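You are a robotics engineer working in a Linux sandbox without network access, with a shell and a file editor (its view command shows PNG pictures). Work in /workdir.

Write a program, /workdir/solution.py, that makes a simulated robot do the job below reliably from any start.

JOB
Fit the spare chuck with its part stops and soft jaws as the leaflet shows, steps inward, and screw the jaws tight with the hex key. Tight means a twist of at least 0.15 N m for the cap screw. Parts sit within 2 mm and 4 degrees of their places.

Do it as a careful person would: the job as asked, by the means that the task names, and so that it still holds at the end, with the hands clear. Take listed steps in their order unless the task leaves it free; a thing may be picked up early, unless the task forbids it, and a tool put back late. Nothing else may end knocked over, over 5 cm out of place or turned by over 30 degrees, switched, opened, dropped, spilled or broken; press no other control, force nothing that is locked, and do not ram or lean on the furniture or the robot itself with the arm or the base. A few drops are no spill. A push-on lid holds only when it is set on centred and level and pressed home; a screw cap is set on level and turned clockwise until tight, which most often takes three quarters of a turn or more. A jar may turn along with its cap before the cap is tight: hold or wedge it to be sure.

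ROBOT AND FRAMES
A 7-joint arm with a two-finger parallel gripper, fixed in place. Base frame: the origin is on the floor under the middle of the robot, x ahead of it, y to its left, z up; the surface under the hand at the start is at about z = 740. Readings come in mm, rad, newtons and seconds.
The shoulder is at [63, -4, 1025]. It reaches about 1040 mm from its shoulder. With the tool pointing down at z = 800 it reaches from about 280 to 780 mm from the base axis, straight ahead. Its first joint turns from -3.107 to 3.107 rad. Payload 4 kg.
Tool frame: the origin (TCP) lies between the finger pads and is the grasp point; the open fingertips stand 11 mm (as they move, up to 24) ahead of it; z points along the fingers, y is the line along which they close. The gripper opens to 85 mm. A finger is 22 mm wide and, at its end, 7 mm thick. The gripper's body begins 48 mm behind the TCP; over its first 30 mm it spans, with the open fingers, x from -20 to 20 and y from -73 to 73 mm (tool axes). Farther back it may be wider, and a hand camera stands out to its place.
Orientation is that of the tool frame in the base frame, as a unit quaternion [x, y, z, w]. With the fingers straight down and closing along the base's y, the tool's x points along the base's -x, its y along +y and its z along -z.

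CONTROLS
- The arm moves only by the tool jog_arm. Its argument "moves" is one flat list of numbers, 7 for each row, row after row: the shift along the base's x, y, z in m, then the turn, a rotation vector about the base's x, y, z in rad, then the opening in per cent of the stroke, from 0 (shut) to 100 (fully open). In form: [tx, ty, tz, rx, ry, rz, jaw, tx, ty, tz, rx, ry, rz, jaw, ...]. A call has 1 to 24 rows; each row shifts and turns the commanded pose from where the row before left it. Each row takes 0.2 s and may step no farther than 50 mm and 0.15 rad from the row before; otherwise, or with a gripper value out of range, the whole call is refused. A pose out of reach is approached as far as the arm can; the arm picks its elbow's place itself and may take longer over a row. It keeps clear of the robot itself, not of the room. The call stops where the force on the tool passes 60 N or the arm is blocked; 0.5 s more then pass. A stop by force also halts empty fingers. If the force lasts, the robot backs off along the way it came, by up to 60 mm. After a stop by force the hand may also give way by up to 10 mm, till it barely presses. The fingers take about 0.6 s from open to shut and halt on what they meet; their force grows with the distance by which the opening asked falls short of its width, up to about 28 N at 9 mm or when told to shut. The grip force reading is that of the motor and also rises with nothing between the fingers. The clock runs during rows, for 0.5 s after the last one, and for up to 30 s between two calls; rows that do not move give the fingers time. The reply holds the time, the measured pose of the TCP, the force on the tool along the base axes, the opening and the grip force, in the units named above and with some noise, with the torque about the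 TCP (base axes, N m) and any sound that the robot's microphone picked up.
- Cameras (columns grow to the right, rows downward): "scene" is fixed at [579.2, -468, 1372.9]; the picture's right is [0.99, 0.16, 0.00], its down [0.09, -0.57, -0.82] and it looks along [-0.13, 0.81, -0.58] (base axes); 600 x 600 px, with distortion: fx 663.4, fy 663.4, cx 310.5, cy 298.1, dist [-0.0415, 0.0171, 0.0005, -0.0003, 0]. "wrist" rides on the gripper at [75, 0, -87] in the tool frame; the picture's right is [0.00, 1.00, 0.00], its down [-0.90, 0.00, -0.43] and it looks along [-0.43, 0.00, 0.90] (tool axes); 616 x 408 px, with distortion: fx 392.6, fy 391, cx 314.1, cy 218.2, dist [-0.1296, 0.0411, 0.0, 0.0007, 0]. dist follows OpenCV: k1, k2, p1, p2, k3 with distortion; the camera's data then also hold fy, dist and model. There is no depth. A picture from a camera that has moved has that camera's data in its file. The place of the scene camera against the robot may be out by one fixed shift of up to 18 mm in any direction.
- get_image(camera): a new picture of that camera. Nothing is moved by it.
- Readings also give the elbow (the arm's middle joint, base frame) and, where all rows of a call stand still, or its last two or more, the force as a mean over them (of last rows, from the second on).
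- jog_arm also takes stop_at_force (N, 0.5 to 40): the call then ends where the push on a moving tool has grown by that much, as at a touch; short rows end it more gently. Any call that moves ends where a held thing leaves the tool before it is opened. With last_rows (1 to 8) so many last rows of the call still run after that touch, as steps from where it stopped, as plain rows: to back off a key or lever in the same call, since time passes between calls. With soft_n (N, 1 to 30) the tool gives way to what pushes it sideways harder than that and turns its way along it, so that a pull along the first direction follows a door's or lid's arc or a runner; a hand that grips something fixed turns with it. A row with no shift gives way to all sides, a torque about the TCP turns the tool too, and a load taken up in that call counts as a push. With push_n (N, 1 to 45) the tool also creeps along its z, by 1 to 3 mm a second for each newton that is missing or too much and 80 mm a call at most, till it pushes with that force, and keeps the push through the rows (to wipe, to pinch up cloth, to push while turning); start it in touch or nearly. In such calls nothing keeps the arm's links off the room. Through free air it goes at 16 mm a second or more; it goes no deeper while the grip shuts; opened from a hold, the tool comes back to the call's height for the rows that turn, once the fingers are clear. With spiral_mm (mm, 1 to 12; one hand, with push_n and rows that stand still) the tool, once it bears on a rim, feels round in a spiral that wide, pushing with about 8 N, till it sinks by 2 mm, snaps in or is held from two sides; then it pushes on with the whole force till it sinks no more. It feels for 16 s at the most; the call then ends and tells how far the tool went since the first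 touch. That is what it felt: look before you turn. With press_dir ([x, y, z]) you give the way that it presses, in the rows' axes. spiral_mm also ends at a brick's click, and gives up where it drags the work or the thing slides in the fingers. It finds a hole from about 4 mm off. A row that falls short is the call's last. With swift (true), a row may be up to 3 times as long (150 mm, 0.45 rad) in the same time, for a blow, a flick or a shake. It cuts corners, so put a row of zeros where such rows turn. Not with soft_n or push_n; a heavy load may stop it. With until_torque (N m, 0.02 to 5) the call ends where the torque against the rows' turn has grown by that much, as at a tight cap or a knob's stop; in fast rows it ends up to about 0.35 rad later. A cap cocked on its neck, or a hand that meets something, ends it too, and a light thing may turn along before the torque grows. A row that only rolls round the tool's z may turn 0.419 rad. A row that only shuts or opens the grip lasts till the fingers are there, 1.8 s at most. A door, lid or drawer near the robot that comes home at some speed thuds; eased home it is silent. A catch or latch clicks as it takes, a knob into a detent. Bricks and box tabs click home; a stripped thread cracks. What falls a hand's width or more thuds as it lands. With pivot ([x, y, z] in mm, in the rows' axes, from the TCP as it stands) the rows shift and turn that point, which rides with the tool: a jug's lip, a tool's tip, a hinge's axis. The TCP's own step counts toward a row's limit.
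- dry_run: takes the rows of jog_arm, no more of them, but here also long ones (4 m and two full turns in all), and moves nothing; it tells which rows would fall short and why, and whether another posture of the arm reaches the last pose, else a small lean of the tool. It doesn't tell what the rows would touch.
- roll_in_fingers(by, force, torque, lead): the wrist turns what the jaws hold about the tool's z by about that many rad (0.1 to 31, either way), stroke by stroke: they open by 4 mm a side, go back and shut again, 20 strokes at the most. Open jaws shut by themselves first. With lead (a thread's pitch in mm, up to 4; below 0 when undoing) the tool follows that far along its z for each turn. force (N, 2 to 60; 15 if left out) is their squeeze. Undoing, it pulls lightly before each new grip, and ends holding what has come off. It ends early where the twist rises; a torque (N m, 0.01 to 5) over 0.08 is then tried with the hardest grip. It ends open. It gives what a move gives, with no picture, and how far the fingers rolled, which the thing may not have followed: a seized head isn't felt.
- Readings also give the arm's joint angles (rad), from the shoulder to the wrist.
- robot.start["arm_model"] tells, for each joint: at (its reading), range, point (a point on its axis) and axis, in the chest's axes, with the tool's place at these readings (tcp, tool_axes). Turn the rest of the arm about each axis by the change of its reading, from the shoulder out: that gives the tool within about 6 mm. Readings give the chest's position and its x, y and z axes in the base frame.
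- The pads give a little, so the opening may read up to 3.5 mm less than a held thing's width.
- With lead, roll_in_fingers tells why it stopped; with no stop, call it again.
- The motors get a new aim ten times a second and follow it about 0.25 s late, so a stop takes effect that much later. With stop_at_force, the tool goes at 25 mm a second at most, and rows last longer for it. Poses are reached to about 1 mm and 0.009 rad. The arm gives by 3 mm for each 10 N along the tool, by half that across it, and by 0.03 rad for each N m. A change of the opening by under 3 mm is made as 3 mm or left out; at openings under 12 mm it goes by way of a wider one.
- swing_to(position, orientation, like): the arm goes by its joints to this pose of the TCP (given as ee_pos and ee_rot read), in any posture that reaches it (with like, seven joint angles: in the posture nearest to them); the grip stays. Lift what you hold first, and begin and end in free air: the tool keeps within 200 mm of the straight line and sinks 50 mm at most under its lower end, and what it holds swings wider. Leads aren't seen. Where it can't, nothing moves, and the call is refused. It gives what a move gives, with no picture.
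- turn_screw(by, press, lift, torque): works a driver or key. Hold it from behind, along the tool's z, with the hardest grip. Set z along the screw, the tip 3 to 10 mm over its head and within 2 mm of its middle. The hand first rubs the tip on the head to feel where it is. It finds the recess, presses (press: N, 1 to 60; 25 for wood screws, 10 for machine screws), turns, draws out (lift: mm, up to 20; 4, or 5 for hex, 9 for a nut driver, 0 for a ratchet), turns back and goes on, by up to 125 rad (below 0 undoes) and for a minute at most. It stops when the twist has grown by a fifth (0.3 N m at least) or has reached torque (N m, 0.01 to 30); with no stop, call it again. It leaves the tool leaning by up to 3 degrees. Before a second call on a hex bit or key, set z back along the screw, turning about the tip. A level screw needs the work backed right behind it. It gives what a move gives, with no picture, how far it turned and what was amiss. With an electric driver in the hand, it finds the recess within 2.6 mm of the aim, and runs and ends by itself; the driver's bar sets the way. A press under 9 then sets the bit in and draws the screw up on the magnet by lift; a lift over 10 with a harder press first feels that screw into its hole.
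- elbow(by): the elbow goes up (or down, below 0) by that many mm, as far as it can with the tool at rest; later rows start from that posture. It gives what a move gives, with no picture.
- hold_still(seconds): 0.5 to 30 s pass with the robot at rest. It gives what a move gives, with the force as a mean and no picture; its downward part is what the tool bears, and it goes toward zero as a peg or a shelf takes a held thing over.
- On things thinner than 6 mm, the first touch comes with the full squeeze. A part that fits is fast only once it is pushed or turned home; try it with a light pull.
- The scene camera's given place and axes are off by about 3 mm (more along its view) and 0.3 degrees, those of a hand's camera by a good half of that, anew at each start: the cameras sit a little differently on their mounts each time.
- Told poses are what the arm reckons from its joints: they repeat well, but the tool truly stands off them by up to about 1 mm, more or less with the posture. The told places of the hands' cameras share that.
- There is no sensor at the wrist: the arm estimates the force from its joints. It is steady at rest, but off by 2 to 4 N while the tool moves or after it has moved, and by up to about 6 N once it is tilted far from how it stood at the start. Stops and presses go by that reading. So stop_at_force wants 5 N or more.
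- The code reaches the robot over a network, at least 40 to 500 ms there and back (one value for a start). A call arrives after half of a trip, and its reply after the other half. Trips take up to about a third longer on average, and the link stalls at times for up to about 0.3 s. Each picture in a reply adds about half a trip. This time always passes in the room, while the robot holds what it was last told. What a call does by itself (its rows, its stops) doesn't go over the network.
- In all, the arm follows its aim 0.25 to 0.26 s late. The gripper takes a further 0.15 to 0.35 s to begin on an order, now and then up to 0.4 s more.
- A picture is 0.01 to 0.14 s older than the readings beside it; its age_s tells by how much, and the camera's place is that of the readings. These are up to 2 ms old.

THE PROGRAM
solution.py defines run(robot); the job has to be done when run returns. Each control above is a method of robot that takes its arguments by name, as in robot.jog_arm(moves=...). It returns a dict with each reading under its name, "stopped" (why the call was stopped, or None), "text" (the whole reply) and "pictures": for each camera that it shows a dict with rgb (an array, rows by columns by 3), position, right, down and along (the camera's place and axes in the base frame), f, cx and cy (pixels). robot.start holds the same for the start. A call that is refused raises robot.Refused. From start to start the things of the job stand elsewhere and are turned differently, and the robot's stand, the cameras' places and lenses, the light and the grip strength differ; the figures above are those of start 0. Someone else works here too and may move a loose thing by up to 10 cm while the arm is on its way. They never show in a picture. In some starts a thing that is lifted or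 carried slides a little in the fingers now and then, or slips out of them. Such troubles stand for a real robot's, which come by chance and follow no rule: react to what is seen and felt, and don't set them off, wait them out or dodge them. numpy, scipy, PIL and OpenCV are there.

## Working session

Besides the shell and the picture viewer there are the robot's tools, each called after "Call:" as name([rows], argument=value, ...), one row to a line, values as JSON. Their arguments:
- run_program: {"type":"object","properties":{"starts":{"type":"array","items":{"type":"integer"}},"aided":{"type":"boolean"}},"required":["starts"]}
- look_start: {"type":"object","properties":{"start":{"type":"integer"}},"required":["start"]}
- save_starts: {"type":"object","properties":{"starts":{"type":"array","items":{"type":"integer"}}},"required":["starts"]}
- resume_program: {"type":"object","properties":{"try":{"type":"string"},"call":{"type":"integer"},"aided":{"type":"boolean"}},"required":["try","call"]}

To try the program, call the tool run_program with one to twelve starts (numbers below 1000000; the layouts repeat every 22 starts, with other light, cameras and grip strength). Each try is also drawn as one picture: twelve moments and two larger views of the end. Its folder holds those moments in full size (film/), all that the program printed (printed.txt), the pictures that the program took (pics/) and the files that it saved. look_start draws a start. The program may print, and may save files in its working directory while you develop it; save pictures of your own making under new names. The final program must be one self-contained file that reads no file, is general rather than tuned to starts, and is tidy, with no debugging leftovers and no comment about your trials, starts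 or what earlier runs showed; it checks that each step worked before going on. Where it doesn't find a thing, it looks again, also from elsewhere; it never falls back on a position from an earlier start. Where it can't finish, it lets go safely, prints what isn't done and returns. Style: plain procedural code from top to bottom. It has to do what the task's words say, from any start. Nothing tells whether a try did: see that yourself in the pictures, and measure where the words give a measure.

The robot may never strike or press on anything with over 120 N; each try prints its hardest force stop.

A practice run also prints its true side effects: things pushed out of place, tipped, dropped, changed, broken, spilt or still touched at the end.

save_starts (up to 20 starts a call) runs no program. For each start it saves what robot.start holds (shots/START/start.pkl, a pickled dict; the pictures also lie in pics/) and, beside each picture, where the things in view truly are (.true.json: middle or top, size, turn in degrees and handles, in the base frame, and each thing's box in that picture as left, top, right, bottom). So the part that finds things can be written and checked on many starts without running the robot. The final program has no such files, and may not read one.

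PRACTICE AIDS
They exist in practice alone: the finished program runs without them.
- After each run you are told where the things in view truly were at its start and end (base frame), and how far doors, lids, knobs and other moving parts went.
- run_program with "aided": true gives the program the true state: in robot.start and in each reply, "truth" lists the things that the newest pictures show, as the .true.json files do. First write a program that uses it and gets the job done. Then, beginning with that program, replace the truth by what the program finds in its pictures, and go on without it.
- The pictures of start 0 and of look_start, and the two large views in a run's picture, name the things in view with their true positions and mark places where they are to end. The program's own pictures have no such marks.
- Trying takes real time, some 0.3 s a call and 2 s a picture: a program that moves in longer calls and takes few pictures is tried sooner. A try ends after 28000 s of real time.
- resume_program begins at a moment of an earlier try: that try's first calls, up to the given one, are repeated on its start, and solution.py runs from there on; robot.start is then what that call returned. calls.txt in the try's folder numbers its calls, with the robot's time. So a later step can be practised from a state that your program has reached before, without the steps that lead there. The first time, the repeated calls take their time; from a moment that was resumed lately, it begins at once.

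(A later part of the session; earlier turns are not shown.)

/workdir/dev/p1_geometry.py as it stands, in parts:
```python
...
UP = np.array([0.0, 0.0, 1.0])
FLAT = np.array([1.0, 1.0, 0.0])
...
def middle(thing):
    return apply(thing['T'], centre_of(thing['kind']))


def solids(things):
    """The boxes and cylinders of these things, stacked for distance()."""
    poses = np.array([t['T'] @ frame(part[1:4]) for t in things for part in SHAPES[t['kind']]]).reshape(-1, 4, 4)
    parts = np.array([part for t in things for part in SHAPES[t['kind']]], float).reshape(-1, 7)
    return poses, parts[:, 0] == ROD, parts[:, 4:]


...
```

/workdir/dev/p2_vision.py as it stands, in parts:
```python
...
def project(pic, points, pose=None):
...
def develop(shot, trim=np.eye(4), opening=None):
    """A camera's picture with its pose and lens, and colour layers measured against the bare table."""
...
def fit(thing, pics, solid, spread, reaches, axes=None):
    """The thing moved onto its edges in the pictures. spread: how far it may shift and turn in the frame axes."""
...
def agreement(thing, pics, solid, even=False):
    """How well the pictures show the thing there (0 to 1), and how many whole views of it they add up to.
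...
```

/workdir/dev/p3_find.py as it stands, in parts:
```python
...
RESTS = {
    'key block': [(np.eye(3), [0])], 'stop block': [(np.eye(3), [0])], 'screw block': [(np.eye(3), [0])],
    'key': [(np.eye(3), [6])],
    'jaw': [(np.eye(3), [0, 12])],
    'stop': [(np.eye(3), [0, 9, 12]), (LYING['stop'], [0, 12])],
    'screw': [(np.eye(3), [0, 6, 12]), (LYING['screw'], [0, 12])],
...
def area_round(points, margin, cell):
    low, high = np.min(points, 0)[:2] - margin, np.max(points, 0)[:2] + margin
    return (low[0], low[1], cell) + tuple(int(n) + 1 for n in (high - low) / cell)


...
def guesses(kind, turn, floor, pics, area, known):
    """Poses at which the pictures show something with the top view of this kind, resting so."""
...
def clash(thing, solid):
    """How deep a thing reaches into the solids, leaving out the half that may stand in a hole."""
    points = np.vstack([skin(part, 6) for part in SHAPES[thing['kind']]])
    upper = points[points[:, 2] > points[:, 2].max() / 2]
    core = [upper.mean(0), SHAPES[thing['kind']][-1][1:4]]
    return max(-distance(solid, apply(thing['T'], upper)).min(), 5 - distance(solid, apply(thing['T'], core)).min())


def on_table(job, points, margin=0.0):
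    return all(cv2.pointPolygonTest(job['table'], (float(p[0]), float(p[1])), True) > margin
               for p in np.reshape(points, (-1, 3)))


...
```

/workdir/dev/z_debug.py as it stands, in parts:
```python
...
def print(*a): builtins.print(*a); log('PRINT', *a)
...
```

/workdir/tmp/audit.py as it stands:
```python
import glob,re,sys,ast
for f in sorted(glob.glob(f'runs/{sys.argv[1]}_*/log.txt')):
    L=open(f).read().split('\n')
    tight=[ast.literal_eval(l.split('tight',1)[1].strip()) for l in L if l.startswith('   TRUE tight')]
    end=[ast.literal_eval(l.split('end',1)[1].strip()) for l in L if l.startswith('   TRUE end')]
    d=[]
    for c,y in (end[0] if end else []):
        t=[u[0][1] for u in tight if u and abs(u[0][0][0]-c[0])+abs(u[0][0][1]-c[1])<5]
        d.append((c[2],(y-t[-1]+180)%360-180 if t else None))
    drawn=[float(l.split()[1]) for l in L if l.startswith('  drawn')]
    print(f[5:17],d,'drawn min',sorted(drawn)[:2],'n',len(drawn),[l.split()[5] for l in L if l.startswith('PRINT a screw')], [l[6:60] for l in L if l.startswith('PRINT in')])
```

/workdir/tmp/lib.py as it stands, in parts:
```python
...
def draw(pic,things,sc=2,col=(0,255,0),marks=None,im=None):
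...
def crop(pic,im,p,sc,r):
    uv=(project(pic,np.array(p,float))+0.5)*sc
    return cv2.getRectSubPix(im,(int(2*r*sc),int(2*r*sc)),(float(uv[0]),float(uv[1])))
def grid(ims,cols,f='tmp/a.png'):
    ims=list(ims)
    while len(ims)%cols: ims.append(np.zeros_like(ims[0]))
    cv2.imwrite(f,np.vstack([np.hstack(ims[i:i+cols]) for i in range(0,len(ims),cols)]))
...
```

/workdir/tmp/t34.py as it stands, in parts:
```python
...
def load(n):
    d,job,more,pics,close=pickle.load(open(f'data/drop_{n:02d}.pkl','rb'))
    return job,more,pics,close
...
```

Call:
run_program(starts=[110,111,112,113,114,115,116,117,118,119,120,121], aided=true)

```text
start 110: the program ran to its end; ended at 1951 s after 849 calls; force stops 0; side effects: none; picture: runs/045_start110/film.png
truly, at the start (base frame, mm): part stop middle [428.0, 301.0, 760.0], turned -2.0 degrees; soft jaw middle [418.0, 507.0, 755.0], turned -5.0 degrees; part stop middle [461.0, 181.0, 760.0], turned 134.0 degrees; soft jaw middle [306.0, 325.0, 755.0], turned 65.0 degrees; part stop middle [488.0, 407.0, 760.0], turned 87.0 degrees; soft jaw middle [622.0, 421.0, 755.0], turned 132.0 degrees; cap screw middle [572.0, 44.0, 745.0], turned -33.0 degrees; cap screw middle [720.0, 163.0, 745.0], turned 86.0 degrees; cap screw middle [489.0, 213.0, 745.0], turned -165.0 degrees; stop block middle [332.0, 403.0, 751.0], turned -45.0 degrees
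truly, at the end (base frame, mm): part stop middle [564.0, 324.0, 808.0], turned 136.0 degrees; soft jaw middle [587.0, 239.0, 822.0], turned -75.0 degrees; part stop middle [548.0, 265.0, 808.0], turned -31.0 degrees; soft jaw middle [610.0, 327.0, 822.0], turned 45.0 degrees; part stop middle [607.0, 281.0, 808.0], turned -79.0 degrees; soft jaw middle [522.0, 304.0, 822.0], turned 165.0 degrees; cap screw middle [610.0, 327.0, 818.0], turned 80.0 degrees; cap screw middle [523.0, 303.0, 818.0], turned -126.0 degrees; cap screw middle [586.0, 240.0, 818.0], turned -38.0 degrees; hex key middle [782.0, 269.0, 793.0], turned -33.0 degrees; key block middle [782.0, 270.0, 763.0], turned -33.0 degrees; stop block middle [332.0, 403.0, 751.0], turned -45.0 degrees; screw block middle [686.0, 49.0, 753.0], turned -45.0 degrees; leaflet middle [747.0, 568.0, 873.0], turned -53.0 degrees
trouble: the stop slipped
trouble: the screw slipped
a screw is tight, at 0.74 N m
a screw is tight, at 0.95 N m
trouble: the key has shifted in the fingers
a screw is tight, at 0.72 N m
done

start 111: the program ran to its end; ended at 2800 s after 1180 calls; force stops 0; side effects: none; picture: runs/045_start111/film.png
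truly, at the start (base frame, mm): part stop middle [449.0, 71.0, 760.0], turned 45.0 degrees; soft jaw middle [605.0, 267.0, 755.0], turned 123.0 degrees; part stop middle [528.0, 433.0, 760.0], turned -66.0 degrees; soft jaw middle [389.0, 360.0, 755.0], turned 54.0 degrees; part stop middle [509.0, 380.0, 760.0], turned 175.0 degrees; soft jaw middle [528.0, 5.0, 755.0], turned 171.0 degrees; cap screw middle [590.0, -39.0, 745.0], turned 166.0 degrees; cap screw middle [643.0, -83.0, 745.0], turned -72.0 degrees; cap screw middle [722.0, -142.0, 745.0], turned -10.0 degrees; stop block middle [474.0, 191.0, 751.0], turned -45.0 degrees; leaflet middle [853.0, 277.0, 873.0], turned -60.0 degrees
truly, at the end (base frame, mm): part stop middle [705.0, 112.0, 808.0], turned 137.0 degrees; soft jaw middle [751.0, 115.0, 822.0], turned 45.0 degrees; part stop middle [689.0, 53.0, 808.0], turned 55.0 degrees; soft jaw middle [728.0, 27.0, 822.0], turned -75.0 degrees; part stop middle [748.0, 69.0, 808.0], turned -139.0 degrees; soft jaw middle [663.0, 92.0, 822.0], turned 165.0 degrees; cap screw middle [751.0, 115.0, 818.0], turned 68.0 degrees; cap screw middle [728.0, 28.0, 818.0], turned -152.0 degrees; cap screw middle [664.0, 91.0, 818.0], turned -157.0 degrees; leaflet middle [853.0, 277.0, 873.0], turned -60.0 degrees; stop block middle [474.0, 191.0, 751.0], turned -45.0 degrees; hex key middle [989.0, -23.0, 793.0], turned 156.0 degrees; screw block middle [824.0, -161.0, 753.0], turned -44.0 degrees; key block middle [989.0, -23.0, 763.0], turned -24.0 degrees
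trouble: the fingers met something
trouble: the key met no screw
trouble: the key has shifted in the fingers
trouble: the key did not stay in its place
a screw is tight, at 0.75 N m
a screw is tight, at 0.77 N m
a screw is tight, at 0.74 N m
done

start 112: the program ran to its end; ended at 2262 s after 1072 calls; force stops 0; side effects: none; picture: runs/045_start112/film.png
truly, at the start (base frame, mm): part stop middle [665.0, -266.0, 760.0], turned 50.0 degrees; soft jaw middle [537.0, -95.0, 755.0], turned 172.0 degrees; part stop middle [623.0, -356.0, 760.0], turned -96.0 degrees; soft jaw middle [449.0, -213.0, 755.0], turned 44.0 degrees; part stop middle [689.0, -369.0, 760.0], turned 82.0 degrees; soft jaw middle [565.0, -331.0, 755.0], turned -48.0 degrees; cap screw middle [107.0, -699.0, 745.0], turned -20.0 degrees; cap screw middle [383.0, -513.0, 761.0], turned 171.0 degrees; cap screw middle [250.0, -583.0, 745.0], turned 4.0 degrees; screw block middle [191.0, -544.0, 753.0], turned -135.0 degrees; hex key middle [378.0, -623.0, 793.0], turned -123.0 degrees
truly, at the end (base frame, mm): part stop middle [422.0, -465.0, 808.0], turned -71.0 degrees; soft jaw middle [380.0, -445.0, 822.0], turned -166.0 degrees; part stop middle [407.0, -407.0, 808.0], turned -76.0 degrees; soft jaw middle [445.0, -380.0, 822.0], turned 75.0 degrees; part stop middle [465.0, -422.0, 808.0], turned -42.0 degrees; soft jaw middle [469.0, -469.0, 822.0], turned -45.0 degrees; cap screw middle [468.0, -468.0, 818.0], turned 13.0 degrees; cap screw middle [381.0, -445.0, 818.0], turned -7.0 degrees; cap screw middle [445.0, -381.0, 818.0], turned 86.0 degrees; hex key middle [377.0, -623.0, 793.0], turned -123.0 degrees; key block middle [378.0, -623.0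, 763.0], turned -123.0 degrees; leaflet middle [654.0, -614.0, 873.0], turned -142.0 degrees; stop block middle [544.0, -191.0, 751.0], turned -135.0 degrees; screw block middle [191.0, -544.0, 753.0], turned -135.0 degrees
trouble: the stop slipped
trouble: the stop was not caught
trouble: the jaw slipped
trouble: the jaw slipped
trouble: the screw slipped
trouble: the screw slipped
a screw is tight, at 0.99 N m
a screw is tight, at 0.75 N m
trouble: the key has shifted in the fingers
a screw is tight, at 0.86 N m
done

start 113: the program ran to its end; ended at 1246 s after 650 calls; force stops 0; side effects: none; picture: runs/045_start113/film.png
truly, at the start (base frame, mm): part stop middle [315.0, 630.0, 760.0], turned -102.0 degrees; soft jaw middle [255.0, 589.0, 755.0], turned -135.0 degrees; part stop middle [241.0, 754.0, 760.0], turned -40.0 degrees; soft jaw middle [377.0, 592.0, 755.0], turned -30.0 degrees; part stop middle [216.0, 456.0, 760.0], turned 32.0 degrees; soft jaw middle [140.0, 398.0, 755.0], turned -114.0 degrees; cap screw middle [579.0, 150.0, 745.0], turned -88.0 degrees; cap screw middle [368.0, 248.0, 745.0], turned -13.0 degrees; cap screw middle [482.0, 272.0, 745.0], turned -66.0 degrees; screw block middle [474.0, 191.0, 753.0], turned -45.0 degrees; stop block middle [120.0, 544.0, 751.0], turned -45.0 degrees; hex key middle [618.0, 323.0, 793.0], turned -15.0 degrees
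truly, at the end (base frame, mm): part stop middle [395.0, 422.0, 808.0], turned 34.0 degrees; soft jaw middle [374.0, 380.0, 822.0], turned -75.0 degrees; part stop middle [336.0, 407.0, 808.0], turned 18.0 degrees; soft jaw middle [398.0, 469.0, 822.0], turned 45.0 degrees; part stop middle [352.0, 465.0, 808.0], turned -15.0 degrees; soft jaw middle [310.0, 445.0, 822.0], turned 165.0 degrees; cap screw middle [397.0, 468.0, 818.0], turned -67.0 degrees; cap screw middle [374.0, 381.0, 818.0], turned -92.0 degrees; cap screw middle [310.0, 445.0, 818.0], turned 144.0 degrees; hex key middle [618.0, 323.0, 793.0], turned -15.0 degrees; screw block middle [474.0, 191.0, 753.0], turned -45.0 degrees; stop block middle [120.0, 544.0, 751.0], turned -45.0 degrees; key block middle [618.0, 323.0, 763.0], turned -15.0 degrees; leaflet middle [640.0, 592.0, 873.0], turned -38.0 degrees
trouble: the jaw is not where it was
a screw is tight, at 0.69 N m
a screw is tight, at 0.61 N m
a screw is tight, at 0.86 N m
done

start 114: the program ran to its end; ended at 1431 s after 646 calls; force stops 0; side effects: none; picture: runs/045_start114/film.png
truly, at the start (base frame, mm): part stop middle [378.0, 530.0, 760.0], turned 166.0 degrees; soft jaw middle [323.0, 468.0, 755.0], turned 159.0 degrees; part stop middle [253.0, 558.0, 760.0], turned -66.0 degrees; soft jaw middle [336.0, 291.0, 755.0], turned 58.0 degrees; part stop middle [191.0, 465.0, 760.0], turned 121.0 degrees; soft jaw middle [379.0, 211.0, 755.0], turned -171.0 degrees; cap screw middle [617.0, 105.0, 745.0], turned -112.0 degrees; cap screw middle [560.0, 176.0, 745.0], turned 62.0 degrees; cap screw middle [620.0, -44.0, 745.0], turned -108.0 degrees; stop block middle [262.0, 403.0, 751.0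], turned -45.0 degrees
truly, at the end (base frame, mm): part stop middle [477.0, 265.0, 808.0], turned 15.0 degrees; soft jaw middle [539.0, 327.0, 822.0], turned 45.0 degrees; part stop middle [536.0, 281.0, 808.0], turned 26.0 degrees; soft jaw middle [451.0, 304.0, 822.0], turned 165.0 degrees; part stop middle [493.0, 324.0, 808.0], turned -15.0 degrees; soft jaw middle [516.0, 239.0, 822.0], turned -75.0 degrees; cap screw middle [515.0, 240.0, 818.0], turned -130.0 degrees; cap screw middle [452.0, 303.0, 818.0], turned 126.0 degrees; cap screw middle [539.0, 327.0, 818.0], turned 120.0 degrees; hex key middle [721.0, 179.0, 793.0], turned -76.0 degrees; key block middle [721.0, 179.0, 763.0], turned -76.0 degrees; stop block middle [262.0, 403.0, 751.0], turned -45.0 degrees; screw block middle [615.0, 50.0, 753.0], turned -45.0 degrees; leaflet middle [808.0, 429.0, 873.0], turned -38.0 degrees
a screw is tight, at 0.77 N m
a screw is tight, at 0.69 N m
a screw is tight, at 0.79 N m
done

start 115: the program ran to its end; ended at 1509 s after 675 calls; force stops 0; side effects: none; picture: runs/045_start115/film.png
truly, at the start (base frame, mm): part stop middle [416.0, 528.0, 760.0], turned 23.0 degrees; soft jaw middle [663.0, 474.0, 755.0], turned -128.0 degrees; part stop middle [436.0, 312.0, 760.0], turned 67.0 degrees; soft jaw middle [466.0, 579.0, 755.0], turned 175.0 degrees; part stop middle [481.0, 352.0, 760.0], turned -94.0 degrees; soft jaw middle [673.0, 374.0, 755.0], turned -141.0 degrees; cap screw middle [439.0, -44.0, 745.0], turned 166.0 degrees; cap screw middle [539.0, -35.0, 767.0], turned -53.0 degrees; cap screw middle [586.0, -159.0, 745.0], turned -175.0 degrees; stop block middle [520.0, 450.0, 751.0], turned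 -90.0 degrees; screw block middle [524.0, 8.0, 753.0], turned -71.0 degrees; hex key middle [704.0, 20.0, 793.0], turned -120.0 degrees; key block middle [704.0, 20.0, 763.0], turned -120.0 degrees
truly, at the end (base frame, mm): part stop middle [628.0, 230.0, 808.0], turned -109.0 degrees; soft jaw middle [583.0, 154.0, 822.0], turned -120.0 degrees; part stop middle [575.0, 200.0, 808.0], turned 142.0 degrees; soft jaw middle [663.0, 199.0, 822.0], turned 0.0 degrees; part stop middle [627.0, 169.0, 808.0], turned -49.0 degrees; soft jaw middle [584.0, 246.0, 822.0], turned 120.0 degrees; cap screw middle [662.0, 200.0, 818.0], turned 80.0 degrees; cap screw middle [584.0, 155.0, 818.0], turned 166.0 degrees; cap screw middle [584.0, 245.0, 818.0], turned 145.0 degrees; hex key middle [704.0, 19.0, 793.0], turned -120.0 degrees; screw block middle [524.0, 8.0, 753.0], turned -71.0 degrees; key block middle [704.0, 20.0, 763.0], turned -120.0 degrees; stop block middle [520.0, 450.0, 751.0], turned -90.0 degrees; leaflet middle [957.0, 264.0, 873.0], turned -87.0 degrees
trouble: the stop slipped
a screw is tight, at 0.48 N m
trouble: the key has shifted in the fingers
a screw is tight, at 0.83 N m
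a screw is tight, at 0.55 N m
done

start 116: the program ran to its end; ended at 1581 s after 699 calls; force stops 0; side effects: none; picture: runs/045_start116/film.png
truly, at the start (base frame, mm): part stop middle [539.0, -101.0, 760.0], turned -138.0 degrees; soft jaw middle [703.0, 166.0, 755.0], turned 69.0 degrees; part stop middle [619.0, 248.0, 760.0], turned -175.0 degrees; soft jaw middle [497.0, 45.0, 755.0], turned 103.0 degrees; part stop middle [477.0, 211.0, 760.0], turned -48.0 degrees; soft jaw middle [693.0, 264.0, 755.0], turned -6.0 degrees; cap screw middle [700.0, -189.0, 745.0], turned 79.0 degrees; cap screw middle [530.0, -34.0, 745.0], turned -170.0 degrees; cap screw middle [464.0, -137.0, 745.0], turned 165.0 degrees; stop block middle [570.0, 250.0, 751.0], turned -90.0 degrees
truly, at the end (base frame, mm): part stop middle [625.0, 0.0, 808.0], turned -139.0 degrees; soft jaw middle [713.0, 0.0, 822.0], turned 0.0 degrees; part stop middle [678.0, -31.0, 808.0], turned -175.0 degrees; soft jaw middle [633.0, -46.0, 822.0], turned -120.0 degrees; part stop middle [678.0, 30.0, 808.0], turned -91.0 degrees; soft jaw middle [634.0, 46.0, 822.0], turned 120.0 degrees; cap screw middle [634.0, 45.0, 818.0], turned 61.0 degrees; cap screw middle [634.0, -45.0, 818.0], turned 158.0 degrees; cap screw middle [712.0, 0.0, 818.0], turned 57.0 degrees; leaflet middle [935.0, 78.0, 873.0], turned -86.0 degrees; screw block middle [570.0, -250.0, 753.0], turned -90.0 degrees; stop block middle [570.0, 250.0, 751.0], turned -90.0 degrees; hex key middle [810.0, -285.0, 793.0], turned -52.0 degrees; key block middle [810.0, -284.0, 763.0], turned -52.0 degrees
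trouble: the jaw is not where it was
a screw is tight, at 0.73 N m
a screw is tight, at 0.75 N m
a screw is tight, at 0.71 N m
done

start 117: the program ran to its end; ended at 1065 s after 416 calls; force stops 0; side effects: none; picture: runs/045_start117/film.png
truly, at the start (base frame, mm): part stop middle [480.0, 222.0, 760.0], turned 174.0 degrees; soft jaw middle [705.0, 377.0, 755.0], turned -3.0 degrees; part stop middle [488.0, 133.0, 760.0], turned 116.0 degrees; soft jaw middle [418.0, 370.0, 755.0], turned 80.0 degrees; part stop middle [659.0, 273.0, 760.0], turned -128.0 degrees; soft jaw middle [465.0, 558.0, 755.0], turned -9.0 degrees; cap screw middle [526.0, 21.0, 745.0], turned -141.0 degrees; cap screw middle [468.0, -132.0, 745.0], turned 168.0 degrees; cap screw middle [574.0, 4.0, 745.0], turned -157.0 degrees; screw block middle [520.0, -100.0, 753.0], turned -90.0 degrees; hex key middle [736.0, 2.0, 793.0], turned -58.0 degrees; stop block middle [520.0, 400.0, 751.0], turned -90.0 degrees; key block middle [736.0, 2.0, 763.0], turned -58.0 degrees
truly, at the end (base frame, mm): part stop middle [575.0, 150.0, 808.0], turned -123.0 degrees; soft jaw middle [584.0, 195.0, 822.0], turned 120.0 degrees; part stop middle [628.0, 120.0, 808.0], turned 161.0 degrees; soft jaw middle [663.0, 150.0, 822.0], turned 0.0 degrees; part stop middle [628.0, 180.0, 808.0], turned 141.0 degrees; soft jaw middle [584.0, 104.0, 822.0], turned -120.0 degrees; cap screw middle [526.0, 21.0, 745.0], turned -141.0 degrees; cap screw middle [468.0, -132.0, 745.0], turned 168.0 degrees; cap screw middle [574.0, 4.0, 745.0], turned -157.0 degrees; hex key middle [736.0, 2.0, 793.0], turned -58.0 degrees; key block middle [736.0, 2.0, 763.0], turned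 -58.0 degrees; screw block middle [520.0, -100.0, 753.0], turned -90.0 degrees; stop block middle [520.0, 400.0, 751.0], turned -90.0 degrees; leaflet middle [941.0, 132.0, 873.0], turned -97.0 degrees
trouble: no way to get at the screw
trouble: no way to get at the screw
trouble: no way to get at the screw
trouble: no way to get at the screw
trouble: no way to get at the screw
trouble: no way to get at the screw
trouble: no way to get at the screw
trouble: no way to get at the screw
trouble: no way to get at the screw
trouble: no way to get at the screw
trouble: no way to get at the screw
trouble: no way to get at the screw
trouble: no way to get at the screw
trouble: no way to get at the screw
trouble: no way to get at the screw
trouble: no way to get at the screw
given up: too many troubles
not done: 3 screws not fitted, 3 screws not tight

start 118: the program ran to its end; ended at 6941 s after 2425 calls; force stops 1, the hardest at 60 N; side effects: none; picture: runs/045_start118/film.png
truly, at the start (base frame, mm): part stop middle [392.0, 584.0, 760.0], turned 25.0 degrees; soft jaw middle [264.0, 756.0, 755.0], turned 164.0 degrees; part stop middle [174.0, 721.0, 760.0], turned -151.0 degrees; soft jaw middle [266.0, 291.0, 755.0], turned 105.0 degrees; part stop middle [445.0, 470.0, 772.0], turned 33.0 degrees; soft jaw middle [306.0, 498.0, 755.0], turned 155.0 degrees; cap screw middle [307.0, 342.0, 745.0], turned -179.0 degrees; cap screw middle [559.0, 5.0, 745.0], turned 153.0 degrees; cap screw middle [605.0, 141.0, 745.0], turned -78.0 degrees; stop block middle [191.0, 474.0, 751.0], turned -45.0 degrees
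truly, at the end (base frame, mm): part stop middle [465.0, 352.0, 808.0], turned 40.0 degrees; soft jaw middle [469.0, 398.0, 822.0], turned 44.0 degrees; part stop middle [422.0, 394.0, 808.0], turned -29.0 degrees; soft jaw middle [445.0, 310.0, 822.0], turned -75.0 degrees; part stop middle [407.0, 336.0, 808.0], turned 108.0 degrees; soft jaw middle [380.0, 375.0, 822.0], turned 165.0 degrees; cap screw middle [381.0, 374.0, 818.0], turned 141.0 degrees; cap screw middle [445.0, 310.0, 818.0], turned -139.0 degrees; cap screw middle [468.0, 397.0, 818.0], turned -87.0 degrees; hex key middle [648.0, 252.0, 793.0], turned 131.0 degrees; key block middle [649.0, 253.0, 763.0], turned -50.0 degrees; screw block middle [545.0, 120.0, 753.0], turned -45.0 degrees; stop block middle [191.0, 474.0, 751.0], turned -45.0 degrees; leaflet middle [715.0, 475.0, 873.0], turned -42.0 degrees
trouble: the stop slipped
trouble: the stop slipped
trouble: the key ran off the screw
trouble: the key slipped
trouble: the jaw slipped
trouble: the jaw slipped
trouble: the jaw slipped
trouble: the jaw slipped
trouble: the key block is not where it was
trouble: the jaw slipped
trouble: the jaw slipped
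trouble: the arm stopped: stopped in row 5: the force on the tool passed its limit at 60 N (the readings are from after the stop); the commanded pose is now the measured one
trouble: the jaw slipped
trouble: the jaw slipped
trouble: the jaw slipped
a screw is tight, at 1.01 N m
trouble: the key has shifted in the fingers
a screw is tight, at 1.02 N m
trouble: the key has shifted in the fingers
a screw is tight, at 0.80 N m
done

start 119: the program ran to its end; ended at 2256 s after 1020 calls; force stops 0; side effects: none; picture: runs/045_start119/film.png
truly, at the start (base frame, mm): part stop middle [472.0, 551.0, 760.0], turned -15.0 degrees; soft jaw middle [304.0, 183.0, 755.0], turned 97.0 degrees; part stop middle [515.0, 417.0, 760.0], turned -23.0 degrees; soft jaw middle [372.0, 501.0, 755.0], turned -1.0 degrees; part stop middle [456.0, 368.0, 760.0], turned -174.0 degrees; soft jaw middle [699.0, 402.0, 755.0], turned 48.0 degrees; cap screw middle [429.0, 265.0, 745.0], turned 44.0 degrees; cap screw middle [504.0, -24.0, 745.0], turned -9.0 degrees; cap screw middle [489.0, -105.0, 745.0], turned -115.0 degrees; stop block middle [370.0, 400.0, 751.0], turned -90.0 degrees; hex key middle [606.0, -36.0, 793.0], turned -90.0 degrees
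truly, at the end (base frame, mm): part stop middle [478.0, 180.0, 808.0], turned -136.0 degrees; soft jaw middle [513.0, 150.0, 822.0], turned 0.0 degrees; part stop middle [478.0, 119.0, 808.0], turned -95.0 degrees; soft jaw middle [434.0, 104.0, 822.0], turned -120.0 degrees; part stop middle [425.0, 150.0, 808.0], turned -159.0 degrees; soft jaw middle [434.0, 196.0, 822.0], turned 120.0 degrees; cap screw middle [434.0, 105.0, 818.0], turned -144.0 degrees; cap screw middle [512.0, 150.0, 818.0], turned -158.0 degrees; cap screw middle [434.0, 195.0, 818.0], turned -13.0 degrees; hex key middle [607.0, -36.0, 794.0], turned -90.0 degrees; key block middle [606.0, -36.0, 763.0], turned -90.0 degrees; screw block middle [370.0, -100.0, 753.0], turned -90.0 degrees; stop block middle [370.0, 400.0, 751.0], turned -90.0 degrees; leaflet middle [794.0, 63.0, 873.0], turned -88.0 degrees
trouble: the stop slipped
trouble: the stop slipped
trouble: the jaw slipped
trouble: a screw is missing
trouble: the screw slipped
trouble: the screw slipped
a screw is tight, at 0.78 N m
a screw is tight, at 0.94 N m
trouble: the key has shifted in the fingers
a screw is tight, at 0.76 N m
done

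start 120: the program ran to its end; ended at 1585 s after 715 calls; force stops 0; side effects: none; picture: runs/045_start120/film.png
truly, at the start (base frame, mm): part stop middle [166.0, 710.0, 760.0], turned 68.0 degrees; soft jaw middle [160.0, 799.0, 755.0], turned 24.0 degrees; part stop middle [239.0, 423.0, 760.0], turned -60.0 degrees; soft jaw middle [309.0, 772.0, 755.0], turned 138.0 degrees; part stop middle [231.0, 545.0, 748.0], turned -135.0 degrees; soft jaw middle [280.0, 658.0, 755.0], turned -37.0 degrees; cap screw middle [269.0, 375.0, 745.0], turned -155.0 degrees; cap screw middle [508.0, 430.0, 745.0], turned 57.0 degrees; cap screw middle [390.0, 374.0, 745.0], turned -70.0 degrees; stop block middle [120.0, 615.0, 751.0], turned -45.0 degrees
truly, at the end (base frame, mm): part stop middle [336.0, 477.0, 808.0], turned 128.0 degrees; soft jaw middle [374.0, 451.0, 822.0], turned -76.0 degrees; part stop middle [394.0, 493.0, 808.0], turned -163.0 degrees; soft jaw middle [310.0, 516.0, 822.0], turned 165.0 degrees; part stop middle [352.0, 536.0, 808.0], turned 17.0 degrees; soft jaw middle [398.0, 539.0, 822.0], turned 45.0 degrees; cap screw middle [374.0, 452.0, 818.0], turned -98.0 degrees; cap screw middle [397.0, 539.0, 818.0], turned 117.0 degrees; cap screw middle [310.0, 516.0, 818.0], turned 162.0 degrees; hex key middle [546.0, 320.0, 793.0], turned -14.0 degrees; leaflet middle [609.0, 621.0, 873.0], turned -29.0 degrees; key block middle [546.0, 320.0, 763.0], turned -14.0 degrees; screw block middle [474.0, 262.0, 753.0], turned -45.0 degrees; stop block middle [120.0, 615.0, 751.0], turned -45.0 degrees
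trouble: the screw was not caught
a screw is tight, at 0.69 N m
a screw is tight, at 1.00 N m
a screw is tight, at 0.59 N m
done

start 121: the program ran to its end; ended at 1289 s after 633 calls; force stops 0; side effects: none; picture: runs/045_start121/film.png
truly, at the start (base frame, mm): part stop middle [496.0, 266.0, 760.0], turned 153.0 degrees; soft jaw middle [783.0, 394.0, 755.0], turned -120.0 degrees; part stop middle [624.0, 411.0, 760.0], turned 127.0 degrees; soft jaw middle [731.0, 327.0, 755.0], turned 173.0 degrees; part stop middle [686.0, 372.0, 760.0], turned -163.0 degrees; soft jaw middle [579.0, 344.0, 755.0], turned -153.0 degrees; cap screw middle [542.0, -168.0, 745.0], turned 155.0 degrees; cap screw middle [608.0, 61.0, 745.0], turned -170.0 degrees; cap screw middle [530.0, 147.0, 745.0], turned 78.0 degrees; screw block middle [570.0, -50.0, 753.0], turned -90.0 degrees; hex key middle [744.0, -85.0, 793.0], turned -107.0 degrees
truly, at the end (base frame, mm): part stop middle [678.0, 170.0, 808.0], turned -148.0 degrees; soft jaw middle [634.0, 246.0, 822.0], turned 120.0 degrees; part stop middle [678.0, 230.0, 808.0], turned -7.0 degrees; soft jaw middle [633.0, 154.0, 822.0], turned -121.0 degrees; part stop middle [625.0, 200.0, 808.0], turned 33.0 degrees; soft jaw middle [713.0, 200.0, 822.0], turned 0.0 degrees; cap screw middle [712.0, 200.0, 818.0], turned -102.0 degrees; cap screw middle [634.0, 155.0, 818.0], turned 95.0 degrees; cap screw middle [634.0, 245.0, 818.0], turned 150.0 degrees; hex key middle [744.0, -85.0, 793.0], turned -106.0 degrees; screw block middle [570.0, -50.0, 753.0], turned -90.0 degrees; stop block middle [570.0, 450.0, 751.0], turned -90.0 degrees; leaflet middle [968.0, 213.0, 873.0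], turned -99.0 degrees; key block middle [744.0, -85.0, 763.0], turned -107.0 degrees
a screw is tight, at 0.81 N m
a screw is tight, at 0.65 N m
a screw is tight, at 0.79 N m
done
```

```bash
cd /workdir; python tmp/audit.py 045; grep -E "^(stop|jaw|screw|key|leaflet|wall|chuck)|MOVE|LIFT|DRAG|PUT DOWN|PRINT|guess|examined|gone|found|MILESTONE" runs/045_start117/log.txt | head -40 | cut -c1-190
```

```text
045_start110 [(818.0, 0.0), (818.0, 0.0), (818.0, 0.0)] drawn min [7.1, 8.5] n 24 ['at', 'at', 'at'] []
045_start111 [(818.0, 0.0), (818.0, 0.0), (818.0, 0.0)] drawn min [6.7, 6.8] n 24 ['at', 'at', 'at'] []
045_start112 [(818.0, 0.0), (818.0, 0.0), (818.0, 0.0)] drawn min [7.6, 7.8] n 24 ['at', 'at', 'at'] []
045_start113 [(818.0, 0.0), (818.0, 0.0), (818.0, 0.0)] drawn min [9.9, 10.1] n 24 ['at', 'at', 'at'] []
045_start114 [(818.0, 0.0), (818.0, 0.0), (818.0, 0.0)] drawn min [8.6, 9.3] n 24 ['at', 'at', 'at'] []
045_start115 [(818.0, 0.0), (818.0, 0.0), (818.0, 0.0)] drawn min [8.7, 8.9] n 24 ['at', 'at', 'at'] []
045_start116 [(818.0, 0.0), (818.0, 0.0), (818.0, 0.0)] drawn min [9.0, 9.4] n 24 ['at', 'at', 'at'] []
045_start117 [(745.0, None), (745.0, None), (745.0, None)] drawn min [] n 0 [] []
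045_start118 [(818.0, 0.0), (818.0, 0.0), (818.0, 0.0)] drawn min [9.4, 9.9] n 25 ['at', 'at', 'at'] ['in put_down the key does not go in', 'in put_down the key slipped', 'in put_down the jaw slipped']
045_start119 [(818.0, 0.0), (818.0, 0.0), (818.0, 0.0)] drawn min [7.7, 10.0] n 25 ['at', 'at', 'at'] []
045_start120 [(818.0, 0.0), (818.0, 0.0), (818.0, 0.0)] drawn min [8.0, 8.1] n 25 ['at', 'at', 'at'] []
045_start121 [(818.0, 0.0), (818.0, 0.0), (818.0, 0.0)] drawn min [8.6, 9.2] n 24 ['at', 'at', 'at'] []
chuck mid [609.57 149.69 770.49] yaw 0.0 tilt 0.0 score 0.00 False
leaflet mid [965.84 133.32 847.06] yaw -6.0 tilt 29.8 score 0.00 False
stop block mid [519.4  399.66 750.99] yaw 90.2 tilt 0.0 score 0.95 TRUE [520.0, 400.0, 751.0] yaw -90.0 tilt 0 z [740.0, 762.0] False
screw block mid [ 519.42 -100.4   752.99] yaw 90.1 tilt 0.0 score 0.95 TRUE [520.0, -100.0, 753.0] yaw -90.0 tilt 0 z [740.0, 766.0] False
key block mid [735.67   2.24 762.99] yaw 32.1 tilt 0.0 score 0.84 TRUE [736.0, 2.0, 763.0] yaw -58.0 tilt 0 z [740.0, 786.0] False
jaw mid [417.92 369.56 754.99] yaw 79.5 tilt 0.0 score 0.98 TRUE [418.0, 370.0, 755.0] yaw 80.0 tilt 0 z [740.0, 770.0] False
key mid [735.19   2.1  793.49] yaw 121.9 tilt 0.3 score 0.96 TRUE [736.0, 2.0, 793.0] yaw -58.0 tilt 0 z [746.0, 841.0] True
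jaw mid [704.09 376.88 754.99] yaw -3.5 tilt 0.0 score 0.96 TRUE [705.0, 377.0, 755.0] yaw -3.0 tilt 0 z [740.0, 770.0] False
jaw mid [464.11 558.26 754.99] yaw -9.2 tilt 0.0 score 0.88 TRUE [465.0, 558.0, 755.0] yaw -9.0 tilt 0 z [740.0, 770.0] False
stop mid [479.74 222.57 760.49] yaw -2.7 tilt 0.0 score 0.98 TRUE [480.0, 222.0, 760.0] yaw 174.0 tilt 0 z [740.0, 781.0] False
stop mid [487.76 133.23 760.49] yaw -0.2 tilt 0.0 score 0.96 TRUE [488.0, 133.0, 760.0] yaw 116.0 tilt 0 z [740.0, 781.0] False
stop mid [658.05 272.69 760.49] yaw -0.9 tilt 0.0 score 0.93 TRUE [659.0, 273.0, 760.0] yaw -128.0 tilt 0 z [740.0, 781.0] False
screw mid [525.39  20.71 745.47] yaw 110.0 tilt 85.0 score 0.88 TRUE [526.0, 21.0, 745.0] yaw -141.0 tilt 85 z [735.0, 755.0] False
screw mid [573.64   3.91 745.47] yaw 93.8 tilt 85.0 score 0.85 TRUE [574.0, 4.0, 745.0] yaw -157.0 tilt 85 z [735.0, 755.0] False
screw mid [692.86 158.52 757.47] yaw 91.2 tilt 85.0 score 0.61 False
wall mid [1114.62  149.78 1239.99] yaw 0.0 tilt 0.0 score 0.00 False
MILESTONE 53
MOVE stop  r475 cost 0.4 w16 hc0 | take c0.0 lean 0 open 30 span 480 | put c0.4 lean 0 open 30 span 549 -> chuck
MILESTONE 76
MOVE stop  r657 cost 0.4 w16 hc0 | take c0.0 lean 0 open 30 span 661 | put c0.4 lean 0 open 30 span 607 -> chuck
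MILESTONE 98
MOVE stop  r448 cost 0.4 w16 hc0 | take c0.0 lean 0 open 30 span 453 | put c0.4 lean 0 open 30 span 591 -> chuck
MILESTONE 130
MOVE jaw   r514 cost 0.1 w26 hc0 | take c0.0 lean 0 open 40 span 519 | put c0.1 lean 0 open 40 span 634 -> chuck
MILESTONE 153
MOVE jaw   r689 cost 0.2 w26 hc0 | take c0.1 lean 15 open 40 span 658 | put c0.1 lean 15 open 40 span 602 -> chuck
MILESTONE 176
MOVE jaw   r746 cost 0.2 w26 hc0 | take c0.1 lean 15 open 40 span 682 | put c0.1 lean 15 open 40 span 589 -> chuck
MILESTONE 209
PRINT trouble: no way to get at the screw
MILESTONE 209
MILESTONE 219
PRINT trouble: no way to get at the screw
MILESTONE 219
MILESTONE 229
MOVE jaw   r534 cost 0.5 w26 hc0 | take c0.4 lean 14 open 40 span 595 | put c0.1 lean 15 open 40 span 602 -> chuck
MILESTONE 255
PRINT trouble: no way to get at the screw
MILESTONE 255
MILESTONE 267
```

```bash
cd /workdir; sed -n 30,80p tmp/lib.py; grep -nE "seated|gone|guess|examined|found" runs/045_start117/log.txt | head -30 | cut -c1-200; for d in runs/045_* runs/031_* runs/028_* runs/027_*; do grep -E "^(stop|jaw|screw|key)" $d/log.txt | grep -oE "^[a-z ]+mid|score [0-9.]+( TRUE)?" | paste - - | awk -v d=$d '{s=$(NF-1); if ($NF!="TRUE") s=$NF; if (s+0<0.75 || $NF!="TRUE") print d, $0}'; done
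```

```text
NAME={'part stop':'stop','cap screw':'screw','soft jaw':'jaw','hex key':'key'}
def sdir(s): return glob.glob(f'/workdir/runs/01[56]_start{s}')[0]
def notes(d,kinds=None):
    "yields (what, pics, job, more)"
    shots=[]
    with open(d+'/record.pkl','rb') as f:
        while True:
            try: n,k,r=pickle.load(f)
            except EOFError: break
            if n=='get_image': shots.append((r['pictures']['wrist'],r.get('truth'),w))
            elif not isinstance(r,str): w=r['gripper_width']
    with open(d+'/notes.pkl','rb') as f:
        while True:
            try: what,first,count,job,more=pickle.load(f)
            except EOFError: break
            if kinds and what not in kinds: continue
            pics=[]
            for shot,truth,w in shots[first:first+count]:
                p=develop(shot,job['trim'],w); p['rgb']=shot['rgb']; p['truth']=truth; pics.append(p)
            yield what,pics,job,more
def log(*a): pass
def note(*a,**k): pass
def tell(t): return ''
def label(im,s): cv2.putText(im,s,(4,18),0,0.55,(0,255,255),1,cv2.LINE_AA); return im
def bright(p): p['rgb']=(255*(p['rgb']/255)**0.6).astype(np.uint8); return p
146:  seated [-0.24  0.18 -0.47] [-0.    0.41  0.04] 2.9 stop mid [574.28 149.86 808.02] yaw 0.0 tilt 0.4 score 0.83 TRUE [575.0, 150.0, 808.0] yaw -123.0 tilt 0 z [788.0, 829.0]
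147:  seated [ 0.18  0.09 -0.67] [-0.41  0.32 -0.15] 2.8 stop mid [627.29 119.42 807.82] yaw 119.9 tilt 0.5 score 0.83 TRUE [628.0, 120.0, 808.0] yaw 161.0 tilt 0 z [788.0, 829.0]
148:  seated [ 0.02  0.   -0.5 ] [-0.07  0.48 -0.02] 2.8 stop mid [627.11 180.06 808.  ] yaw -120.0 tilt 0.5 score 0.79 TRUE [628.0, 180.0, 808.0] yaw 141.0 tilt 0 z [788.0, 829.0]
240:  seated [ 0.83 -0.16 -1.29] [ 0.29  0.44 -0.14] 3.0 jaw mid [662.6  149.54 820.7 ] yaw -0.1 tilt 0.5 score 0.81 TRUE [663.0, 150.0, 822.0] yaw 0.0 tilt 0 z [807.0, 837.0]
242:  seated [-0.21  0.24 -1.01] [-0.58 -0.8   0.08] 3.0 jaw mid [583.25 195.13 820.99] yaw 120.1 tilt 1.0 score 0.96 TRUE [584.0, 195.0, 822.0] yaw 120.0 tilt 0 z [807.0, 837.0]
243:  seated [-0.29 -0.65 -1.04] [ 0.34 -0.49 -0.47] 3.0 jaw mid [583.19 103.82 820.96] yaw -120.5 tilt 0.6 score 0.90 TRUE [584.0, 104.0, 822.0] yaw -120.0 tilt 0 z [807.0, 837.0]
244:  seated [-0.34 -0.23 -0.76] [-0.53  0.43 -0.01] 2.9 stop mid [574.17 149.45 807.73] yaw -0.0 tilt 0.7 score 0.84 TRUE [575.0, 150.0, 808.0] yaw -123.0 tilt 0 z [788.0, 829.0]
245:  seated [ 0.25  0.   -0.56] [-0.25  0.42 -0.02] 2.8 stop mid [627.36 119.33 807.93] yaw 120.0 tilt 0.5 score 0.76 TRUE [628.0, 120.0, 808.0] yaw 161.0 tilt 0 z [788.0, 829.0]
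246:  seated [ 0.09 -0.04 -0.48] [ 0.47  0.35 -0.04] 2.8 stop mid [627.18 180.02 808.01] yaw -120.0 tilt 0.6 score 0.73 TRUE [628.0, 180.0, 808.0] yaw 141.0 tilt 0 z [788.0, 829.0]
257:  seated [ 0.61  0.04 -1.17] [ 0.01  0.61 -0.1 ] 3.0 jaw mid [662.38 149.73 820.82] yaw -0.1 tilt 0.6 score 0.81 TRUE [663.0, 150.0, 822.0] yaw 0.0 tilt 0 z [807.0, 837.0]
259:  seated [-0.32  0.32 -0.7 ] [-0.65 -0.98 -0.17] 3.0 jaw mid [583.14 195.21 821.29] yaw 119.8 tilt 1.2 score 0.96 TRUE [584.0, 195.0, 822.0] yaw 120.0 tilt 0 z [807.0, 837.0]
260:  seated [-0.61 -0.46 -1.3 ] [ 0.41 -0.35 -0.34] 3.0 jaw mid [582.87 104.02 820.69] yaw -120.3 tilt 0.5 score 0.90 TRUE [584.0, 104.0, 822.0] yaw -120.0 tilt 0 z [807.0, 837.0]
261:  seated [-0.31  0.09 -0.51] [-0.26  0.4  -0.01] 2.8 stop mid [574.2  149.77 807.98] yaw -0.0 tilt 0.5 score 0.82 TRUE [575.0, 150.0, 808.0] yaw -123.0 tilt 0 z [788.0, 829.0]
262:  seated [ 0.24  0.21 -0.82] [-0.26  0.11 -0.08] 2.8 stop mid [627.35 119.54 807.67] yaw 119.9 tilt 0.3 score 0.81 TRUE [628.0, 120.0, 808.0] yaw 161.0 tilt 0 z [788.0, 829.0]
263:  seated [ 0.19  0.06 -0.49] [-0.15 -0.43 -0.04] 2.7 stop mid [627.29 180.12 808.  ] yaw -120.0 tilt 0.5 score 0.73 TRUE [628.0, 180.0, 808.0] yaw 141.0 tilt 0 z [788.0, 829.0]
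274:  seated [ 0.78 -0.14 -1.31] [ 0.16  0.46 -0.01] 3.0 jaw mid [662.55 149.56 820.68] yaw -0.0 tilt 0.5 score 0.85 TRUE [663.0, 150.0, 822.0] yaw 0.0 tilt 0 z [807.0, 837.0]
276:  seated [-0.25  0.17 -0.67] [-0.59 -0.9  -0.01] 3.0 jaw mid [583.21 195.06 821.33] yaw 120.0 tilt 1.1 score 0.93 TRUE [584.0, 195.0, 822.0] yaw 120.0 tilt 0 z [807.0, 837.0]
277:  seated [-0.22 -0.73 -1.55] [ 0.47 -1.   -0.28] 2.8 jaw mid [583.26 103.75 820.45] yaw -120.3 tilt 1.1 score 0.88 TRUE [584.0, 104.0, 822.0] yaw -120.0 tilt 0 z [807.0, 837.0]
278:  seated [-0.18 -0.17 -0.66] [-0.4   0.28 -0.  ] 2.8 stop mid [574.34 149.51 807.83] yaw 0.0 tilt 0.5 score 0.82 TRUE [575.0, 150.0, 808.0] yaw -123.0 tilt 0 z [788.0, 829.0]
279:  seated [ 0.04  0.21 -0.62] [ 0.02  0.52 -0.08] 2.7 stop mid [627.15 119.54 807.88] yaw 119.9 tilt 0.5 score 0.85 TRUE [628.0, 120.0, 808.0] yaw 161.0 tilt 0 z [788.0, 829.0]
280:  seated [ 0.1  -0.1  -0.28] [0.12 0.19 0.01] 2.7 stop mid [627.2  179.95 808.21] yaw -120.0 tilt 0.2 score 0.83 TRUE [628.0, 180.0, 808.0] yaw 141.0 tilt 0 z [788.0, 829.0]
326:  seated [ 0.61  0.06 -0.93] [ 0.22  0.15 -0.14] 2.6 jaw mid [662.39 149.75 821.06] yaw -0.1 tilt 0.3 score 0.76 TRUE [663.0, 150.0, 822.0] yaw 0.0 tilt 0 z [807.0, 837.0]
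328:  seated [-0.31  0.41 -0.99] [-0.08 -1.31 -0.11] 3.0 jaw mid [583.15 195.3  821.  ] yaw 119.9 tilt 1.3 score 0.77 TRUE [584.0, 195.0, 822.0] yaw 120.0 tilt 0 z [807.0, 837.0]
329:  seated [-0.09 -0.19 -0.92] [ 1.07 -0.73 -0.32] 3.0 jaw mid [583.39 104.28 821.07] yaw -120.3 tilt 1.3 score 0.91 TRUE [584.0, 104.0, 822.0] yaw -120.0 tilt 0 z [807.0, 837.0]
330:  seated [-0.08  0.08 -0.66] [-0.36  0.07 -0.01] 2.8 stop mid [574.43 149.76 807.84] yaw 0.0 tilt 0.4 score 0.70 TRUE [575.0, 150.0, 808.0] yaw -123.0 tilt 0 z [788.0, 829.0]
331:  seated [-0.01  0.41 -0.25] [-0.07  0.07  0.06] 2.7 stop mid [627.1  119.74 808.24] yaw 120.1 tilt 0.1 score 0.73 TRUE [628.0, 120.0, 808.0] yaw 161.0 tilt 0 z [788.0, 829.0]
332:  seated [-0.21 -0.21 -0.61] [-0.15  0.49 -0.01] 2.7 stop mid [626.89 179.85 807.88] yaw -120.0 tilt 0.5 score 0.76 TRUE [628.0, 180.0, 808.0] yaw 141.0 tilt 0 z [788.0, 829.0]
343:  seated [ 0.92 -0.21 -1.69] [ 0.22  0.56 -0.14] 2.8 jaw mid [662.69 149.49 820.3 ] yaw -0.1 tilt 0.6 score 0.85 TRUE [663.0, 150.0, 822.0] yaw 0.0 tilt 0 z [807.0, 837.0]
345:  seated [-0.29  0.1  -1.17] [-0.39 -1.21 -0.09] 3.0 jaw mid [583.17 194.99 820.83] yaw 119.9 tilt 1.3 score 0.82 TRUE [584.0, 195.0, 822.0] yaw 120.0 tilt 0 z [807.0, 837.0]
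346:  seated [-0.03 -0.54 -1.41] [ 0.73 -0.78 -0.17] 3.0 jaw mid [583.45 103.93 820.59] yaw -120.2 tilt 1.1 score 0.91 TRUE [584.0, 104.0, 822.0] yaw -120.0 tilt 0 z [807.0, 837.0]
runs/045_start117 screw mid	score 0.61
runs/045_start118 stop mid	score 0.69 TRUE
runs/045_start119 screw mid	score 0.72 TRUE
runs/045_start120 screw mid	score 0.72 TRUE
runs/031_start65 screw mid	score 0.98
runs/027_start0 key block mid	score 0.74 TRUE
runs/027_start1 key block mid	score 0.67 TRUE
runs/027_start4 screw block mid	score 1.00
runs/027_start4 screw mid	score 0.96
runs/027_start4 screw mid	score 0.95
runs/027_start8 screw mid	score 0.73 TRUE
runs/027_start8 stop mid	score 0.66 TRUE
```

```bash
cd /workdir; cat >> tmp/lib.py <<'E'
def survey_pics(d):
    "the survey's pictures with the calibrated trim, and the job after it"
    js=sorted(glob.glob(d+'/job_*.pkl'),key=lambda f:int(f.split('_')[-1][:-4])); job=pickle.load(open(js[0],'rb'))
    pics=[]
    with open(d+'/record.pkl','rb') as f:
        while True:
            n,k,r=pickle.load(f)
            if n=='get_image':
                p=develop(r['pictures']['wrist'],job['trim'],w); p['rgb']=r['pictures']['wrist']['rgb']; p['truth']=r.get('truth'); pics.append(p)
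            elif not isinstance(r,str):
                w=r['gripper_width']
                if n=='jog_arm' and len(pics)>=14: break
            if len(pics)==17: break
    return job,pics
E
cat > tmp/t70.py <<'E'
exec(open('/workdir/tmp/lib.py').read())
job,pics=survey_pics('runs/045_start117'); print(len(pics))
use=pics[2:13]
known=[t for t in job['things'] if t['kind'] not in ('screw','stop','wall')]
area=area_round(job['table'][:,0],0,1.5); solid=solids(known)
print(job['table'][:,0].round().tolist())
for turn,floors in RESTS['screw']:
    for floor in floors:
        for t in guesses('screw',turn,job['top']+floor,use,area,known):
            foot=middle(t)*FLAT+(job['top']+floor)*UP
            t2=fit(t,use,solid,[4,4,0,0,0,0.15],(6,4,3)); s,v=agreement(t2,use,solid)
            if s>0.4 or np.linalg.norm(middle(t)[:2]-[468,-132])<20: print(floor,round(turn[2,2],1),middle(t),round(s,2),round(v,1),on_table(job,foot),round(clash(t,solid),1))
ims=[]
for p in pics:
    for spot in ([468,-132,745],[693,158,757]):
        uv=project(p,np.array(spot,float))
        if 30<uv[0]<586 and 30<uv[1]<380: ims.append(crop(p,draw(p,[t for t in job['things'] if t['kind']=='screw'],3),spot,3,40))
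grid(ims[:15],5)
E
OMP_NUM_THREADS=1 python tmp/t70.py
```

```text
17
[[1055.0, 430.0], [845.0, 790.0], [840.0, 795.0], [785.0, 800.0], [405.0, 800.0], [385.0, 685.0], [380.0, 465.0], [380.0, -250.0], [385.0, -385.0], [400.0, -500.0], [720.0, -560.0], [770.0, -560.0], [900.0, -500.0], [1055.0, 400.0]]
0 1.0 [480.07 222.69 761.49] 0.43 3.2 True -35.0
0 1.0 [657.07 272.19 761.49] 0.44 4.7 True -32.8
0 1.0 [487.57 134.19 761.49] 0.42 4.0 True -32.4
0 1.0 [862.57  89.19 761.49] 0.56 0.7 True 9.7
0 1.0 [873.07 191.19 761.49] 0.51 0.7 True 9.5
6 1.0 [ 471.07 -137.31  767.49] 0.42 2.1 True -24.9
6 1.0 [870.07 186.69 767.49] 0.42 0.9 True 4.3
12 1.0 [858.07 -48.81 773.49] 0.54 0.5 True 12.3
0 0.1 [ 469.69 -131.04  745.47] 0.47 2.5 True -20.0
0 0.1 [526.39  21.2  745.47] 0.88 4.7 True -18.1
0 0.1 [574.57   5.07 745.47] 0.84 4.7 True -21.9
12 0.1 [526.69 171.42 757.47] 0.42 3.0 True -0.5
12 0.1 [694.57 143.31 757.47] 0.59 2.0 True -0.5
12 0.1 [692.95 131.46 757.47] 0.53 2.3 True -0.5
12 0.1 [694.57 156.57 757.47] 0.61 2.1 True -0.5
12 0.1 [865.45 135.96 757.47] 0.64 0.7 True 12.6
12 0.1 [692.95 169.92 757.47] 0.53 2.3 True -0.5
12 0.1 [844.69  33.42 757.47] 0.62 1.7 True 5.7
```

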